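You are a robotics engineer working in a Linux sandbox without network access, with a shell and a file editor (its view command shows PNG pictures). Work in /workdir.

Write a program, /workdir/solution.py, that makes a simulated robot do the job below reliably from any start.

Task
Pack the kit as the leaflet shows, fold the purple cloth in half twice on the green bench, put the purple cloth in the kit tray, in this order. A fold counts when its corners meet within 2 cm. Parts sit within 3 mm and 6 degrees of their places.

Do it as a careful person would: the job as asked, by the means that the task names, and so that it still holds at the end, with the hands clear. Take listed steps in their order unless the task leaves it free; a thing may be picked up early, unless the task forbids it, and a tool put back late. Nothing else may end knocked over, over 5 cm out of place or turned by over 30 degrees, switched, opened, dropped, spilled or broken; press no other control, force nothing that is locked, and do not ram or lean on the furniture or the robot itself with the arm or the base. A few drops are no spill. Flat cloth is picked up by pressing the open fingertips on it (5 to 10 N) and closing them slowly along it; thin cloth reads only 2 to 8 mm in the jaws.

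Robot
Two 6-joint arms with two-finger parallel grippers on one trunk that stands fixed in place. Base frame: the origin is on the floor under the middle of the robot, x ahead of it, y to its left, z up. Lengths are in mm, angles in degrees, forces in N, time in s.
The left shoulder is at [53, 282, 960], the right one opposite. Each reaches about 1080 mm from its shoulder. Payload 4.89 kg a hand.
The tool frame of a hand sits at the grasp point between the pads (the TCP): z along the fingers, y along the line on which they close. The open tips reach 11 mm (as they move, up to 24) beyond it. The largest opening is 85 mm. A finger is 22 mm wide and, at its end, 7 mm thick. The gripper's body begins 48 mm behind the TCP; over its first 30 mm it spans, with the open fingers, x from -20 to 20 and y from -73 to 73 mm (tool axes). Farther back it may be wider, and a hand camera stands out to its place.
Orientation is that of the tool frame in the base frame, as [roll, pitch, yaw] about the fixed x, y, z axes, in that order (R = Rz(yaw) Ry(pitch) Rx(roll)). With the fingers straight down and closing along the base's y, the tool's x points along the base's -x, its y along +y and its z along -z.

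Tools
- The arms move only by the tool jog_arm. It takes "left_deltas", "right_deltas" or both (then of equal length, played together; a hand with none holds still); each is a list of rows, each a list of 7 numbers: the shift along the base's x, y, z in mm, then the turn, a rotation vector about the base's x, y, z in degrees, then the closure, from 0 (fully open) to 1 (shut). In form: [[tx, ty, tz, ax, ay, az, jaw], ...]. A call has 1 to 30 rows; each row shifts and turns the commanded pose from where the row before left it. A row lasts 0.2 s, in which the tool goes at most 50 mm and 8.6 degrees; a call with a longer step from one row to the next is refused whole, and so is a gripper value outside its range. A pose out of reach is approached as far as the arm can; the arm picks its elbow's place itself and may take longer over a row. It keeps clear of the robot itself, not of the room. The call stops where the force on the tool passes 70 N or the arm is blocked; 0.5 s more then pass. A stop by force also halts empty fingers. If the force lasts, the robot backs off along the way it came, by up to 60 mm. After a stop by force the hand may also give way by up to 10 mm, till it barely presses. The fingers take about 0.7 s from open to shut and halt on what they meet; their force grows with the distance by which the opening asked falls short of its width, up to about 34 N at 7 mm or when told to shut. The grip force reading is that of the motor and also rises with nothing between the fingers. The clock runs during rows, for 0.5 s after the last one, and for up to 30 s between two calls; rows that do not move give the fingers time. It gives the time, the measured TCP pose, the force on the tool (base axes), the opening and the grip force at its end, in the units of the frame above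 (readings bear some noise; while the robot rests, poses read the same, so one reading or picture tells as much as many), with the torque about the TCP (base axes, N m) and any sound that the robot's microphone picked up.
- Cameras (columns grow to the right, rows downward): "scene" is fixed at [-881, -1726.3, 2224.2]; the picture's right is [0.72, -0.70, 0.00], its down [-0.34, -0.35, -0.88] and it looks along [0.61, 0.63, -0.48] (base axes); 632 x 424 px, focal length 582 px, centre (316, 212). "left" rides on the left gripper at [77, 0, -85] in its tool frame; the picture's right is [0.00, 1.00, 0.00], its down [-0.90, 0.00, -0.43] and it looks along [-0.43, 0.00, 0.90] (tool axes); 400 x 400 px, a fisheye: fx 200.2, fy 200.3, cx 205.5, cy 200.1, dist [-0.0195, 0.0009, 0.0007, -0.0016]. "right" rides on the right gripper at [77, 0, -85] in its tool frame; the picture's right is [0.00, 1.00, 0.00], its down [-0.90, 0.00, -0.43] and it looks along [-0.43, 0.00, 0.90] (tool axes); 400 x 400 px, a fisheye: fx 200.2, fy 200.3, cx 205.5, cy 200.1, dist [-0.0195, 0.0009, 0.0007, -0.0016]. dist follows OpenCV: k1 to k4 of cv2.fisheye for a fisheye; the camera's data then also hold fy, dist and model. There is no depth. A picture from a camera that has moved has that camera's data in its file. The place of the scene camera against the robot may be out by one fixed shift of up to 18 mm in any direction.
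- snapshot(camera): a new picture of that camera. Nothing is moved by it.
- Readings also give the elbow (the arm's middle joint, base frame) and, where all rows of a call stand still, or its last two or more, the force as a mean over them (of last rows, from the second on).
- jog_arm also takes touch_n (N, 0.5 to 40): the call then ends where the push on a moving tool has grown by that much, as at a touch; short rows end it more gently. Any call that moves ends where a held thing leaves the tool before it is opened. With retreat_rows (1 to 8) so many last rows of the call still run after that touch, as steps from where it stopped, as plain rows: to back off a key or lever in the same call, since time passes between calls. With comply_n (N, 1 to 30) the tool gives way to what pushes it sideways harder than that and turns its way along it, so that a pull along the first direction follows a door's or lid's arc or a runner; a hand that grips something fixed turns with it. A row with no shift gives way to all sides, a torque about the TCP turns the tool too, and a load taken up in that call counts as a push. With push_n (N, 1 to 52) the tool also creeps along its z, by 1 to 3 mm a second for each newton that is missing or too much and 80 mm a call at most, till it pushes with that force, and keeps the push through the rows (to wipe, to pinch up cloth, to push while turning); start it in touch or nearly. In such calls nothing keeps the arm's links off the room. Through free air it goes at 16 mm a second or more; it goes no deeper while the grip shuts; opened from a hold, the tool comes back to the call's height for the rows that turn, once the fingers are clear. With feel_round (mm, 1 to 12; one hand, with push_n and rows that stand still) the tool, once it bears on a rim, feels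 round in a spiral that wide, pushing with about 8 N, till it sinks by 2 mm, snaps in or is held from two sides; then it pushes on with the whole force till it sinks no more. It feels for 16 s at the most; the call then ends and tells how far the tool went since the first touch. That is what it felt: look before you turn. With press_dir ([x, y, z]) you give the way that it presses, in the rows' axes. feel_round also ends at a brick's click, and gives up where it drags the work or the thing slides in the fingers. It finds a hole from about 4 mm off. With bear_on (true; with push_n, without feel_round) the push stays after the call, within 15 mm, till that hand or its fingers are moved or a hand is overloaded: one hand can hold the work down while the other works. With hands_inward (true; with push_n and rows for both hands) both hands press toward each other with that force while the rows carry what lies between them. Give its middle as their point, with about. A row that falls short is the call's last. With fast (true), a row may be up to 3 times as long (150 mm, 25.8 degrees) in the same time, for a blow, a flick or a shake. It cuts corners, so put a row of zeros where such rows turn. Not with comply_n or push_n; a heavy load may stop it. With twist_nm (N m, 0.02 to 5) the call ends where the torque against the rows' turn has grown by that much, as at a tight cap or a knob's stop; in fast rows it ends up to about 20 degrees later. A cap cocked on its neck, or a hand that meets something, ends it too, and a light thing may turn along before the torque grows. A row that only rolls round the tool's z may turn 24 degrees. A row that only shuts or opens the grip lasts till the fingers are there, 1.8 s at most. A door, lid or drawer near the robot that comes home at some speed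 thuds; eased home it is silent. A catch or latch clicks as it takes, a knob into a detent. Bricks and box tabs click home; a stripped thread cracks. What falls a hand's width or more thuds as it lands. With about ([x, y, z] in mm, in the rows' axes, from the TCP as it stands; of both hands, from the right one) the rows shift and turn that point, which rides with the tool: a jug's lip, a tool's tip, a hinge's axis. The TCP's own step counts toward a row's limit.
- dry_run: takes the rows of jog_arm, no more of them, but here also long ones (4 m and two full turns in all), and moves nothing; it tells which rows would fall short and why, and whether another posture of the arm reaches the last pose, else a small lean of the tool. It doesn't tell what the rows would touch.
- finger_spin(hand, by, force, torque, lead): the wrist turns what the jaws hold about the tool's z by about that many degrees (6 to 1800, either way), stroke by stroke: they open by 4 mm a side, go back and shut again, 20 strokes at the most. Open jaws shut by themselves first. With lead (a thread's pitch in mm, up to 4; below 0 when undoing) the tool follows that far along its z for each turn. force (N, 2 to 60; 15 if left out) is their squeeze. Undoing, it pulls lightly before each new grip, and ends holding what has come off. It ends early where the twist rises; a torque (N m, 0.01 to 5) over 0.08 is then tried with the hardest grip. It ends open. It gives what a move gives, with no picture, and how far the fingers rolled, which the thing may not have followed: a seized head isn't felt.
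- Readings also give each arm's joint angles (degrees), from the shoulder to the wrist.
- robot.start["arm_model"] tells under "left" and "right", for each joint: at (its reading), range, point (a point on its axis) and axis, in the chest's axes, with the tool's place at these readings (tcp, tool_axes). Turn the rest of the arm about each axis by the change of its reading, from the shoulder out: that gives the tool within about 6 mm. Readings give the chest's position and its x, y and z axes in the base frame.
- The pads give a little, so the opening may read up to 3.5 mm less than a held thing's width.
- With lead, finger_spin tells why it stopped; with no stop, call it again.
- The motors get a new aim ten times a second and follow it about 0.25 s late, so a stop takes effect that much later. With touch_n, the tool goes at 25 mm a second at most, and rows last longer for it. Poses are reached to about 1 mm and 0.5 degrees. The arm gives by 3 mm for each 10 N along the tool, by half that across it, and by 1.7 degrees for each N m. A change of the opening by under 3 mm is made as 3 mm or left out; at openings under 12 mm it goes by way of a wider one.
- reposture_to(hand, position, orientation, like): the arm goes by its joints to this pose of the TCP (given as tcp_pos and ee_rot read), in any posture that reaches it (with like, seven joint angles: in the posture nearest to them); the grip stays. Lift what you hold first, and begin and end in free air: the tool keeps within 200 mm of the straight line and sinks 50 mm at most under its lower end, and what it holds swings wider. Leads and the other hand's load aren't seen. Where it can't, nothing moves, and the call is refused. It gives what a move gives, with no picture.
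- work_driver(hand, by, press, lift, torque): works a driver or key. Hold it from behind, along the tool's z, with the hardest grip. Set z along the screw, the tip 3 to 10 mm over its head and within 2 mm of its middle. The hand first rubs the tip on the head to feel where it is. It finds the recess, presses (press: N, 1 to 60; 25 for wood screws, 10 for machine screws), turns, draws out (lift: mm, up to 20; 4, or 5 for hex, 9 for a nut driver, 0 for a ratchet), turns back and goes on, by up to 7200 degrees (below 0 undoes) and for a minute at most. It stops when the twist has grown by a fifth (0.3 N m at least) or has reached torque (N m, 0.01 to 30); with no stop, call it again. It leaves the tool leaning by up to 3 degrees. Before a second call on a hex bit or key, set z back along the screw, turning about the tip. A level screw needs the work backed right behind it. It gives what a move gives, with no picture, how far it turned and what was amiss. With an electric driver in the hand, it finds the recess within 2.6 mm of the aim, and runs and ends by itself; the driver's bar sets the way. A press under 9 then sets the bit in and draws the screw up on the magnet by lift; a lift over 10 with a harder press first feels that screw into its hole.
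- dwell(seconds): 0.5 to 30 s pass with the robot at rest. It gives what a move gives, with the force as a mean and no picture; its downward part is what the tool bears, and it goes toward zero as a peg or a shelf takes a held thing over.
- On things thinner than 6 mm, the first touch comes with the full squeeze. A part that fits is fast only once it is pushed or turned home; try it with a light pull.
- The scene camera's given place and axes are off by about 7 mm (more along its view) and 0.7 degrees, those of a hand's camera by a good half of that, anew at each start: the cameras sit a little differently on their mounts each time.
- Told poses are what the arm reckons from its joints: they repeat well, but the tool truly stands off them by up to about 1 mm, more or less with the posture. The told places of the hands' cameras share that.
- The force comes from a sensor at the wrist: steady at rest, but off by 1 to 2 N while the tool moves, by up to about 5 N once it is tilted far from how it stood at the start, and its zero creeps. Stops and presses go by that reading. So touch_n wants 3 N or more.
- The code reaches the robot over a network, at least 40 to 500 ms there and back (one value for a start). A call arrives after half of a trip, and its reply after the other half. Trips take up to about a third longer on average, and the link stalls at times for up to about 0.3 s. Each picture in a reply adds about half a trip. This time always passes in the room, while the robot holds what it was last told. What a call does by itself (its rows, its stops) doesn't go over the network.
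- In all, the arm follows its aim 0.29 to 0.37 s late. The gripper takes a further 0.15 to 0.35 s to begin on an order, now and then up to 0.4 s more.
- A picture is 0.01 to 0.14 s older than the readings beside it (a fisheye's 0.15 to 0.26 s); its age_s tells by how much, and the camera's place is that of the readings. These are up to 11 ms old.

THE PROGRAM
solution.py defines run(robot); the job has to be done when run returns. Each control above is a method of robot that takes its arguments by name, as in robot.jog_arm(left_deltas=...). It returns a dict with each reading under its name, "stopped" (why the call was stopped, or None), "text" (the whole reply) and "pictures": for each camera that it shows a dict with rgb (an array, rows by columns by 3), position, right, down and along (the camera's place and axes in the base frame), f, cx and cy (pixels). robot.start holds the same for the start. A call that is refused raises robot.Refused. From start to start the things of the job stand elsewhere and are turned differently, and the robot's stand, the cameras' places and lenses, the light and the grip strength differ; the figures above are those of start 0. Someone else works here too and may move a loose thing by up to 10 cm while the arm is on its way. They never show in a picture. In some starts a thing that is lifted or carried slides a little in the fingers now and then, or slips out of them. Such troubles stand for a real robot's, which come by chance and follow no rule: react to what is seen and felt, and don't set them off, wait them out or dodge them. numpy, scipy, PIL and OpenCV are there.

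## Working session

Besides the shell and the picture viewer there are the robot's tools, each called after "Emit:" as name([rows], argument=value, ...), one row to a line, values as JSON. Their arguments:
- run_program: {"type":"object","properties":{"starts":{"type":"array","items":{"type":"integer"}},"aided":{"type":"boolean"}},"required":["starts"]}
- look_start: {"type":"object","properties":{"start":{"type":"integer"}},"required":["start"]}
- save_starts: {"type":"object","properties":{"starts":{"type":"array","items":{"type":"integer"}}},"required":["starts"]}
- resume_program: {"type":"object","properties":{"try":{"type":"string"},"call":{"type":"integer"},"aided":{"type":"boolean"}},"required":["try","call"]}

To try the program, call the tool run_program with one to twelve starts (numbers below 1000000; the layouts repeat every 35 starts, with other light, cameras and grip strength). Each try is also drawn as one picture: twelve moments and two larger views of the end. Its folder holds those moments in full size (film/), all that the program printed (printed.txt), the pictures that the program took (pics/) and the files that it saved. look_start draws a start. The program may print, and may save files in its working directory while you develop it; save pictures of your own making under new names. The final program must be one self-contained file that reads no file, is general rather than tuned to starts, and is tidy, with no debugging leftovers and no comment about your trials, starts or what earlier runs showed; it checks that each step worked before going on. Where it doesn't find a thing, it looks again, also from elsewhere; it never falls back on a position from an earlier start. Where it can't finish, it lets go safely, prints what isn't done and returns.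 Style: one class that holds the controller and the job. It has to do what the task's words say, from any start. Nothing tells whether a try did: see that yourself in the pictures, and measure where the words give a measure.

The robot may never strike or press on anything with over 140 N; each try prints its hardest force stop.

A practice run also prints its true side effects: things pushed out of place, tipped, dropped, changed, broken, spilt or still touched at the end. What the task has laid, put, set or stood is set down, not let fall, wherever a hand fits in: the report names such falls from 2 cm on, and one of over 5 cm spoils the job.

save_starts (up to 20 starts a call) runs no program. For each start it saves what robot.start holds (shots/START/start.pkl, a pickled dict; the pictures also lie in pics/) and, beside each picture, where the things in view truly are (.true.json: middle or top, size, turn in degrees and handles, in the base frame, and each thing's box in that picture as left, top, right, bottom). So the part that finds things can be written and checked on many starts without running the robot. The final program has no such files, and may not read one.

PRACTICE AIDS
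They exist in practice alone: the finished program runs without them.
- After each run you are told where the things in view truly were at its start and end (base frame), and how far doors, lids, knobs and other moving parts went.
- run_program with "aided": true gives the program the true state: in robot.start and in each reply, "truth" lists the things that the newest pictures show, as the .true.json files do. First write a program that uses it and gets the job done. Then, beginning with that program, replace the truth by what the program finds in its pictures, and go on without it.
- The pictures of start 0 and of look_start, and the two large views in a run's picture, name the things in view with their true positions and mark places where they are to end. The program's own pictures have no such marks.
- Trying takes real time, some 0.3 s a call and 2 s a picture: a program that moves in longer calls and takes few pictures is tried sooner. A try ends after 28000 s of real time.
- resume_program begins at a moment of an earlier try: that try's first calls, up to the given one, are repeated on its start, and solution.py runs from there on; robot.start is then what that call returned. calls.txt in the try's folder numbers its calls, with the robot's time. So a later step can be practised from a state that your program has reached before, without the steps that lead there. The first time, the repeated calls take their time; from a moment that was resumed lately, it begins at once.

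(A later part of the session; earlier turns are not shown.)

```bash
cd /workdir; cat src/p3_plan.py src/p4_survey.py src/p5_kit.py src/p9_run.py src/dbg.py
```

```text
    # ------------------------------------------------------------------ planning grasps

    def on_tray(self, u, v):
        return self.tray_middle + np.stack(np.broadcast_arrays(u, v), -1) @ self.tray_axes

    def slot_place(self, kind, slot):
        return self.on_tray(SLOTS_U[slot], KINDS[kind]["row_v"])

    @staticmethod
    def hand_shape(gap):
        """Points on the outside of a hand, in its tool frame."""
        half = gap / 2
        blocks = [  # half width, inner and outer side, from and to along the fingers
            (11, half, half + 7, -15, 22), (14, half + 5, half + 22, -30, -18), (18, half, half + 30, -48, -32),
            (20, 0, max(half + 30, 62), -78, -48), (42, 0, 45, -160, -80), (60, 0, 60, -290, -170)]
        points = [[x, side * y, z] for width, inner, outer, back, front in blocks for side in (-1, 1)
                  for x in (-width, 0, width) for y in (inner, outer) for z in np.linspace(back, front, 5)]
        return np.array(points + [CAMERA + 22 * side * d for d in np.eye(3) for side in (-1, 1)])

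    def clearance(self, part, xy, points):
        """The room between points of a hand and everything but the part, which is to stand at xy."""
        posts = [(*other.xy, other.radius, other.top) for other in self.parts if other is not part]
        posts += [(*peg, 5, PEG_TOP) for peg in self.slot_place("spool", np.arange(5))
                  if np.linalg.norm(peg - xy) > 10]
        posts = np.array(posts)[:, None]
        low = points[points[:, 2] < CARRY + 10]
        by_posts = np.maximum(np.linalg.norm(low[:, :2] - posts[..., :2], axis=-1) - posts[..., 2],
                              low[:, 2] - posts[..., 3])
        outside = (np.abs((low[:, :2] - self.tray_middle) @ self.tray_axes.T) - TRAY_HALF).max(1)
        by_walls = np.maximum(np.maximum(outside, -outside - 6), low[:, 2] - TRAY_RIM)
        leaflet = self.leaflet_foot - 8 + (points[:, 2] - BENCH) * np.tan(np.radians(LEAFLET_LEAN))
        return float(min(by_posts.min(), by_walls.min(), (leaflet - points[:, 0]).min()))

    def best_approach(self, hand, part, xy, top, lean, grip):
        """The most room that a hand can have with the part's top at a place, and its axes for that."""
        flipped = hand == "right"
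        shape = self.hand_shape(2 * part.radius + 2 * JAW_PLAY)
        best = (-np.inf, None)
        for toward in range(10, 131, 5) if flipped else range(-120, 31, 5):
            axes = attitude(toward, lean, flipped)
            tcp = at(xy, top) - axes @ grip
            if self.in_reach(hand, tcp, axes) and self.in_reach(hand, tcp + 80 * UP, axes):
                room = self.clearance(part, xy, tcp + shape @ axes.T)
                room = min(room, 6) + 0.05 * min(room, 20) - 0.004 * abs(abs(toward) - 65)
                if room > best[0]:
                    best = (room, axes)
        return best

    def plan_transfer(self, hand, part, xy, foot):
        """How to take the part and stand it at xy: the tool's axes at either end, which have one
        lean so that the part stays upright, and the place of the part's top in the tool frame."""
        best = (1.0, None)
        flipped = hand == "right"
        for lean in range(15, 51, 5) if flipped else (5, 15, 25):
            up = attitude(0, lean, flipped)[2]
            for rank, (across, along) in enumerate(PAD_SPOTS):
                grip = np.array([across if flipped else -across, 0, along]) + KINDS[part.kind]["bite"] * up
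                room_to, put = self.best_approach(hand, part, xy, foot + part.height, lean, grip)
                if room_to > best[0]:
                    room_from, take = self.best_approach(hand, part, part.xy, part.top, lean, grip)
                    worth = min(room_from, room_to) - 0.03 * abs(lean - 35) - 0.7 * rank
                    if worth > best[0]:
                        best = (worth, (take, put, grip))
                        self.dbg = min(room_from, room_to), rank
        return best[1]

    # ------------------------------------------------------------------ the tray, the parts, the leaflet

    def find_row(self, view):
        """The rack's five holes, or the tubes in them, in a row; None if not all of them show."""
        middle = view.origin[:2] + view.axes[2, :2] * 100
        points = self.find_holes(view, middle, 340)
        if any(part.seated and part.kind == "tube" for part in self.parts):
            points += [xy for xy, _ in self.find_tops(view, "tube", TRAY_FLOOR, middle, 340)]
        for first, last in combinations(points, 2):
            if abs(np.linalg.norm(last - first) / np.ptp(SLOTS_U) - 1) < 0.1:
                row = np.linspace(first, last, 5)
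                misses = np.linalg.norm(row[:, None] - np.array(points), axis=-1)
                if misses.min(1).max() < 4:
                    return np.array(points)[misses.argmin(1)]
        return None

    def compartment_side(self, view, row):
        """The side of the row on which the tray goes on for the longer way: 1 left, -1 right, 0 unclear."""
        along = unit(row[-1] - row[0])
        across = np.array([-along[1], along[0]])
        wood = np.median(warmth(self.sample(view, at((row[1:] + row[:-1])[None] / 2, RACK_TOP))))

        def wooden(us, side):
            spots = row[2] + np.array(us)[:, None, None] * along + side * np.arange(115, 180, 8)[:, None] * across
            return np.mean(warmth(self.sample(view, at(spots, TRAY_RIM))) > wood - 0.35)

        left, right = (wooden((-90, -45, 0, 45, 90), side) - wooden((-130, 130), side) for side in (1, -1))
        return np.sign(left - right) if max(left, right) > 0.7 and abs(left - right) > 0.25 else 0

    def set_tray(self, middle, yaw):
        self.tray_middle, self.tray_axes = np.asarray(middle), heading(np.array([yaw, yaw + 90]))

    def find_tray(self, hand):
        """Looks over the bench till the rack shows; gives the view and the row of holes in it."""
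        axes = attitude(50, 25, True) if hand == "right" else attitude(-10, 10)
        places = [(790, 40, 1040), (700, 120, 1040), (830, 150, 1040), (720, -80, 1040), (850, -40, 1000)]
        if self.tray_middle is not None:
            places.insert(0, (*self.tray_middle - [10, 30 if hand == "right" else -30], 1020))
        for place in places:
            view = self.look_from(hand, place, axes)
            row = self.find_row(view)
            side = 0 if row is None else self.compartment_side(view, row)
            if side:
                row = row[::-1] if side > 0 else row
                yaw = bearing(row[-1] - row[0])
                self.set_tray(row.mean(0) - KINDS["tube"]["row_v"] * heading(yaw + 90), yaw)
                return view, row
        raise Failure("the kit tray is not to be seen")

    def calibrate(self, hand):
        """Finds how the hand's camera sits on its mount, from views of the rack from several sides."""
        if hand == "right":
            sides = [((-10, -40, 950), attitude(100, 30, True)), ((-20, -30, 950), attitude(45, 42, True)),
                     ((-60, 30, 990), attitude(60, 10, True))]
        else:
            sides = [((-10, 110, 970), attitude(-90, 10)), ((-110, 40, 960), attitude(-10, 10)),
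                     ((-70, -40, 1000), attitude(35, 0))]
        sights = [self.find_tray(hand)]
        for offset, axes in sides * 2:
            view = self.look_from(hand, at(self.slot_place("tube", 2), 0) + offset, axes)
            row = self.find_row(view)
            if row is not None and (row[-1] - row[0]) @ self.tray_axes[0] < 0:
                row = row[::-1]
            if row is not None and np.linalg.norm(row[2] - sights[0][1][2]) < 14:
                sights.append((view, row))
            else:
                again = self.find_tray(hand)
                if np.linalg.norm(again[1][2] - sights[0][1][2]) > 4:       # the tray has been moved
                    sights = [again]
            if len(sights) == 4:
                break
        rays = [(at(row, self.row_levels()) - view.origin) @ view.axes.T for view, row in sights]

        def misfit(x):
            self.set_tray(x[6:8], x[8])
            misses = [x[:6] / [4, 4, 7, 0.4, 0.4, 0.4]]
            for (view, _), ray in zip(sights, rays):
                origin, axes = self.remount(view.origin, view.axes, x[:6])
                ray = ray @ axes
                seen = origin[:2] + ray[:, :2] * ((self.row_levels() - origin[2]) / ray[:, 2])[:, None]
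                off = seen - self.slot_place("tube", np.arange(5))
                misses += [off.mean(0) / 0.4, (off - off.mean(0)).ravel() / 0.25]
            return np.concatenate(misses)

        start = np.r_[np.zeros(6), self.tray_middle, bearing(self.tray_axes[0])]
        found = least_squares(misfit, start, loss="soft_l1").x
        self.set_tray(found[6:8], found[8])
        self.mount[hand] = self.mount[hand] + found[:6]

    def row_levels(self):
        """The level of what shows in each slot of the tubes' row: the hole's rim or a tube's top."""
        levels = np.full(5, RACK_TOP)
        for part in self.parts:
            if part.seated and part.kind == "tube":
                levels[part.slot] = part.top
        return levels

    def track_tray(self, view, near):
        """Corrects the tray's place from the holes and parts that show around a point of it."""
        marks = [("hole", self.slot_place("tube", slot), RACK_TOP, 1.0)
                 for slot in np.flatnonzero(self.row_levels() == RACK_TOP)]
        marks += [(part.kind, self.slot_place(part.kind, part.slot), part.top, 0.1)
                  for part in self.parts if part.seated]
        pairs = [(xy, self.fit_circle(view, kind, xy, z), trust / (1 + (np.linalg.norm(xy - near) / 80) ** 2))
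                 for kind, xy, z, trust in marks]
        pairs = [pair for pair in pairs if pair[1] is not None]
        if len(pairs) < 2:
            return False
        expected, seen, weight = (np.array(column) for column in zip(*pairs))
        was, now = np.average(expected, 0, weight), np.average(seen, 0, weight)
        a, b = expected - was, seen - now
        angle = np.arctan2(weight @ (a[:, 0] * b[:, 1] - a[:, 1] * b[:, 0]), weight @ (a * b).sum(1) + 600)
        spin = turn(UP, np.degrees(angle))[:2, :2]
        if np.average(np.linalg.norm(a @ spin.T - b, axis=1), weights=weight) > 1.5:
            return False
        self.set_tray(now + spin @ (self.tray_middle - was), bearing(self.tray_axes[0]) + np.degrees(angle))
        for part in self.parts:
            if part.seated:
                part.xy = self.slot_place(part.kind, part.slot)
        return True

    def standing_parts(self, view, foot=BENCH):
        """The parts that stand upright on a level, well inside the view."""
        middle = view.origin[:2] + view.axes[2, :2] * 60
        found = [Part(kind, colour, xy, foot) for kind in KINDS
                 for xy, colour in self.find_tops(view, kind, foot, middle, 1.15 * (view.origin[2] - foot))]

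        def is_side_of(part, other):
            body = (view.origin[:2] - other.xy) * other.height / (view.origin[2] - foot)
            share = np.clip((part.xy - other.xy) @ body / (body @ body + 1e-6), 0, 1)
            return (part.kind == "tube" and (share > 0 or other.kind == "spool")
                    and np.linalg.norm(other.xy + share * body - part.xy) < other.radius + 3)

        def on_level(part):
            return (np.abs(self.tray_axes @ (part.xy - self.tray_middle)) < TRAY_HALF).all() == (foot > BENCH)

        return [part for part in found if on_level(part)
                and np.linalg.norm(part.xy - view.origin[:2]) < 1.1 * (view.origin[2] - part.top)
                and not any(other is not part and is_side_of(part, other) for other in found)]

    def survey(self):
        """Looks over the bench's right end from one place after another.

        After each look it yields the view and the parts that two views so far agree on.
        """
        once, twice = [], []
        for place, toward in (((760, -190, 1060), 25), ((790, -290, 1010), 80), ((720, -90, 1010), 40),
                              ((870, -190, 1010), 35), ((660, -260, 1010), 25), ((780, -420, 1010), 60),
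                              ((840, -300, 990), 25), ((840, -90, 990), 60), ((680, -150, 990), 90)):
            view = self.look_from("right", place, attitude(toward, 25, True))
            seen = self.standing_parts(view)
            for part in seen:
                if any(self.alike(part, other) and np.linalg.norm(part.xy - other.xy) < 6 for other in once):
                    twice = [other for other in twice if not self.alike(part, other)
                             and np.linalg.norm(part.xy - other.xy) > 20] + [part]
            once += seen
            yield view, twice

    def find_parts(self):
        """Finds the five spools and the five tubes; gives the views that it took."""
        views = []
        for view, parts in self.survey():
            views.append(view)
            if all(sum(part.kind == kind for part in parts) == 5 for kind in KINDS):
                self.parts = parts
                return views
        raise Failure("five spools and five tubes are not to be seen")

    def find_again(self, part):
        """Looks for a part that is not where it was, and notes where the other loose ones are now."""
        for _, parts in self.survey():
            found = False
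            for seen in parts:
                known = min((other for other in self.parts if other.kind == seen.kind),
                            key=lambda other: self.colour_gap(seen, other))
                if not known.seated:
                    known.xy, known.foot = seen.xy, seen.foot
                    found |= known is part
            if found:
                return
        raise Failure(f"a {part.kind} is lost")

    @staticmethod
    def colour_gap(part, other):
        return np.linalg.norm((part.colour - other.colour) * [1, 0.6, 0.8])

    def alike(self, part, other):
        return part.kind == other.kind and self.colour_gap(part, other) < 0.33

    def find_drawing(self, view):
        """The leaflet's drawing of the kit from above: its place, and its colours by kind and slot."""
        lean = np.radians(LEAFLET_LEAN)
        right, up = np.array([0.0, -1.0, 0.0]), np.array([np.sin(lean), 0.0, np.cos(lean)])
        corner = np.array([(self.leaflet_foot or 980) - 40 * np.tan(lean), view.origin[1] + 330, BENCH - 40])

        def in_room(pixels):
            return corner + pixels[..., :1] * right + pixels[..., 1:] * up

        page = self.sample(view, in_room(np.stack(np.meshgrid(np.arange(660.0), np.arange(380.0)), -1)))
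        warm = cv2.GaussianBlur(warmth(page), (0, 0), 1)
        light = page.min(-1)
        brown = (warm - np.median(warm[light >= np.percentile(light, 85)]) > 0.24) & (page.max(-1) > 35)
        brown = cv2.morphologyEx(brown.astype(np.uint8), cv2.MORPH_OPEN, np.ones((3, 3)))
        for outline in cv2.findContours(brown, cv2.RETR_EXTERNAL, cv2.CHAIN_APPROX_SIMPLE)[0]:
            hull = cv2.convexHull(outline)
            middle, size, angle = cv2.minAreaRect(hull)
            if not (50 < min(size) < 130 and abs(max(size) / min(size) - 1.3) < 0.2
                    and cv2.contourArea(hull) > 0.88 * size[0] * size[1]):
                continue
            box = cv2.boxPoints((middle, size, angle))
            box = hull[np.linalg.norm(hull[:, 0] - box[:, None], axis=-1).argmin(1), 0].astype(np.float32)
            for start in range(4):
                corners = np.roll(box, start, 0)
                if np.linalg.norm(corners[1] - corners[0]) > np.linalg.norm(corners[2] - corners[1]):
                    continue
                to_page = cv2.getPerspectiveTransform(
                    np.float32(TRAY_HALF * [[-1, -1], [1, -1], [1, 1], [-1, 1]]), corners)

                def dots(v, radius, warp=to_page):
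                    spots = np.c_[SLOTS_U, np.full(5, v)][:, None] + radius * heading(np.arange(0, 360, 20))
                    return np.median(self.sample(view, in_room(cv2.perspectiveTransform(spots, warp))), 1)

                rack, tubes = dots(79, 4), dots(KINDS["tube"]["row_v"], 3)
                spools = dots(KINDS["spool"]["row_v"], 10)
                if (np.ptp(chroma(rack), axis=0).max() < 0.2
                        and np.linalg.norm(chroma(tubes) - chroma(rack), axis=1).min() > 0.2):
                    ray = in_room(np.array(middle)) - view.origin
                    place = view.origin + ray * (BENCH + 56 - view.origin[2]) / ray[2]
                    return place, {"tube": np.c_[chroma(tubes), np.zeros(5)],
                                   "spool": np.c_[chroma(spools), np.log(spools.mean(1) / rack.mean(1))]}
        return None

    def read_leaflet(self, views):
        """Gives each part its slot, by the colours in the leaflet's drawing of the kit from above."""
        sights = [sight for sight in map(self.find_drawing, views) if sight]
        place = sights[0][0] if sights else np.array([1000.0, -170.0, BENCH + 56])
        for offset in ((-125, -20, 170), (-130, -70, 170), (-130, 40, 180), (-190, -130, 230), (-190, 110, 230)):
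            sight = self.find_drawing(self.look_from("right", place + offset, attitude(25, 55, True)))
            if sight is None:
                continue
            self.leaflet_foot = sight[0][0] - 56 * np.tan(np.radians(LEAFLET_LEAN))
            agreement = []
            for kind, drawn in sight[1].items():
                parts = [part for part in self.parts if part.kind == kind]
                drawn, real = (c - c.mean(0) for c in (drawn, np.array([part.colour for part in parts])))
                likeness = real @ drawn.T / np.linalg.norm(real) / np.linalg.norm(drawn)
                rows, slots = linear_sum_assignment(likeness, maximize=True)
                agreement.append(likeness[rows, slots].sum())
                for part, slot in zip(parts, slots):
                    part.slot = int(slot)
            self.dbg = agreement
            if min(agreement) > 0.85:
                return
        raise Failure("the leaflet cannot be read")

    # ------------------------------------------------------------------ packing the kit

    def park(self, hand):
        if hand == "left":
            self.go(hand, [600, 520, 1030], attitude(0, 0), 85)
        else:
            self.go(hand, [600, -150, 960], attitude(50, 20, True), 85)

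    def rise(self, hand, level):
        here = self.pose(hand)[0]
        return here[2] >= level or self.go(hand, at(here, level), step=30)

    def spot_part(self, view, part, radius):
        """The middle of a part's top if it shows within some distance of where it should be."""
        for xy, colour in self.find_tops(view, part.kind, part.foot, part.xy, radius + 20):
            seen = Part(part.kind, colour, xy)
            known = min((other for other in self.parts if other.kind == part.kind),
                        key=lambda other: self.colour_gap(seen, other))
            if known is part and np.linalg.norm(xy - part.xy) < radius:
                return xy
        return None

    def take(self, hand, part, axes, grip):
        """Closes the fingers on a standing part and lifts it; False if it is not there."""
        def tcp(above=0.0):
            return at(part.xy, part.top + above) - axes @ grip

        opening = 2 * (part.radius + JAW_PLAY)
        self.rise(hand, CARRY + 30)
        self.go(hand, at(tcp(), CARRY + 35), axes, opening + 20)
        xy = self.spot_part(self.look(hand), part, 12)
        if xy is None:
            return False
        part.xy = xy
        self.go(hand, tcp(28), axes, opening, rows=3)
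        xy = self.spot_part(self.look(hand), part, 5)
        if xy is None:
            return False
        part.xy = xy
        self.go(hand, tcp(28), axes)
        if not self.go(hand, tcp(), axes, step=5, touch_n=6):
            self.rise(hand, CARRY + 30)
            return False
        self.settle(hand, tcp(), axes)
        self.go(hand, gap=0)
        if abs(self.reading[hand + "_finger_gap"] - 2 * part.radius) > 4:
            self.go(hand, gap=opening)
            self.rise(hand, CARRY + 30)
            return False
        return self.go(hand, tcp(CARRY - part.foot), step=25)

    def holds(self, hand, part):
        return self.reading[hand + "_finger_gap"] > 2 * part.radius - 6

    def insert(self, hand, part, axes, grip):
        """Stands the held part on its peg or in its hole and lets go; False if it is lost on the way."""
        seat = KINDS[part.kind]["seat"]
        behind = heading(bearing(axes[:, 2]))
        for distance in (85, 120, 60):
            self.go(hand, at(self.slot_place("tube", part.slot) - distance * behind, CARRY + part.height)
                    - axes @ grip, axes, step=35)
            view = self.look(hand)
            if not self.holds(hand, part):
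                return False
            if self.track_tray(view, self.slot_place(part.kind, part.slot)):
                break
            self.find_tray(hand)
        else:
            raise Failure("the rack is not to be made out")
        here, turned = self.pose(hand)
        top = here + turned @ grip
        xy = self.fit_circle(view, part.kind, top, top[2])
        self.dbg = None if xy is None else (xy - top[:2]).round(1)
        if xy is not None:
            grip = turned.T @ (at(xy, top[2]) - here)

        def tcp(foot):
            return at(self.slot_place(part.kind, part.slot), foot + part.height) - axes @ grip

        entry = (PEG_TOP if part.kind == "spool" else RACK_TOP) + 5
        self.play({hand: (tcp(CARRY), axes, None)}, {hand: (tcp(entry), axes, None)}, step=20)
        self.settle(hand, tcp(entry), axes)
        self.go(hand, tcp(seat - 3), axes, step=3, touch_n=5)
        self.note("down", hand, self.pose(hand)[0] - tcp(seat))
        if self.pose(hand)[0][2] > tcp(seat + 4)[2] and self.holds(hand, part):
            self.go(hand, rows=10, push_n=8, press_dir=[0, 0, -1], feel_round=4)
            self.note("felt", hand, self.pose(hand)[0] - tcp(seat))
        self.go(hand, gap=2 * (part.radius + JAW_PLAY))
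        self.go(hand, self.pose(hand)[0] + 55 * UP, step=20)
        return True

    def is_seated(self, hand, part):
        """Checks by sight that the part stands in its slot, and notes that."""
        placed = Part(part.kind, part.colour, self.slot_place(part.kind, part.slot), KINDS[part.kind]["seat"])
        xy = self.fit_circle(self.look(hand), part.kind, placed.xy, placed.top)
        self.note("seated", hand, None if xy is None else self.tray_axes @ (xy - placed.xy))
        if xy is not None and np.linalg.norm(xy - placed.xy) < 3.5:
            part.xy, part.foot, part.seated = placed.xy, placed.foot, True
        return part.seated

    def pack_part(self, part):
        for _ in range(5):
            plan = self.plan_transfer("right", part, self.slot_place(part.kind, part.slot), KINDS[part.kind]["seat"])
            if plan is None:
                print("no plan")
                return
            take, put, grip = plan
            if self.take("right", part, take, grip) and self.insert("right", part, put, grip) \
                    and self.is_seated("right", part):
                return
            self.go("right", gap=85)
            self.find_again(part)
        raise Failure(f"a {part.kind} does not go into its place")

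    def pack_kit(self):
        self.play({"left": ([600, 520, 1030], None, None), "right": ([700, -220, 1000], attitude(-70, 0), None)},
                  {"right": ([720, -100, 980], attitude(50, 25, True), None)})
        self.calibrate("right")
        self.read_leaflet(self.find_parts())
        for kind in KINDS:
            for part in sorted((part for part in self.parts if part.kind == kind),
                               key=lambda part: -self.slot_place(kind, part.slot)[1]):
                self.pack_part(part)
        self.park("right")

    def work(self):
        self.pack_kit()


def run(robot):
    KitPacker(robot).work()


import pickle, traceback
class Spy:
    def __init__(s, robot): s.r = robot; s.start = robot.start; s.Refused = robot.Refused; s.truth = {}; s.n = 0; s.calls = 0; s.take(robot.start)
    def take(s, r):
        for t in r.get('truth') or []:
            s.truth[t['name'] + ('^' if 'top' in t else '')] = t
    def __getattr__(s, k):
        f = getattr(s.r, k)
        def g(**kw):
            r = f(**kw); s.take(r); s.last = r; s.calls += 1
            if r.get('stopped') and 'as much as was asked' not in r['stopped']: print(f'   #{s.calls} STOP', r['stopped'][:150])
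            if any('reach' in x for x in r): print(f'   #{s.calls} REACH')
            if k == 'jog_arm':
                for x in r:
                    if 'sound' in x or 'heard' in x or 'microph' in x: print(f'   #{s.calls}', x, str(r[x])[:80])
            return r
        return g
class Dev(KitPacker):
    def look(s, hand):
        v = super().look(hand); r = s.robot; r.n += 1
        import sys
        fr = sys._getframe(1); fr = fr.f_back if fr.f_code.co_name == 'look_from' else fr
        d = dict(v.lens); d.update(cam=hand, tag=fr.f_code.co_name, truth=r.last.get('truth'), mount=s.mount[hand], call=r.calls,
                                   read={k: x for k, x in s.reading.items() if k not in ('pictures', 'truth', 'text', 'arm_model')})
        pickle.dump(d, open(f'v{r.n:03d}_{hand}_{d["tag"]}.pkl', 'wb'))
        return v
    def note(s, tag, hand, v):
        print(tag, None if v is None else np.round(v, 1).tolist(), *([s.dbg, s.reading[hand + '_finger_gap']] if tag == 'down' else []), end='\n' if tag == 'seated' else ' ')
    def calibrate(s, hand):
        super().calibrate(hand); t = s.robot.truth.get('kit tray')
        print('cal', hand, s.mount[hand].round(1), t and ((s.tray_middle - t['centre'][:2]).round(1), round(bearing(s.tray_axes[0]) - t['yaw'], 1)))
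    def pack_part(s, part):
        print(f'#{s.robot.calls} {part.kind[0]}{part.slot}', end=' '); super().pack_part(part)
    def find_again(s, part):
        print('AGAIN', s.robot.n, end=' '); super().find_again(part); print(part.xy.round(), end=' ')
def run(robot):
    d = Dev(Spy(robot))
    try: d.work()
    except Exception: print(traceback.format_exc()[-700:])
```

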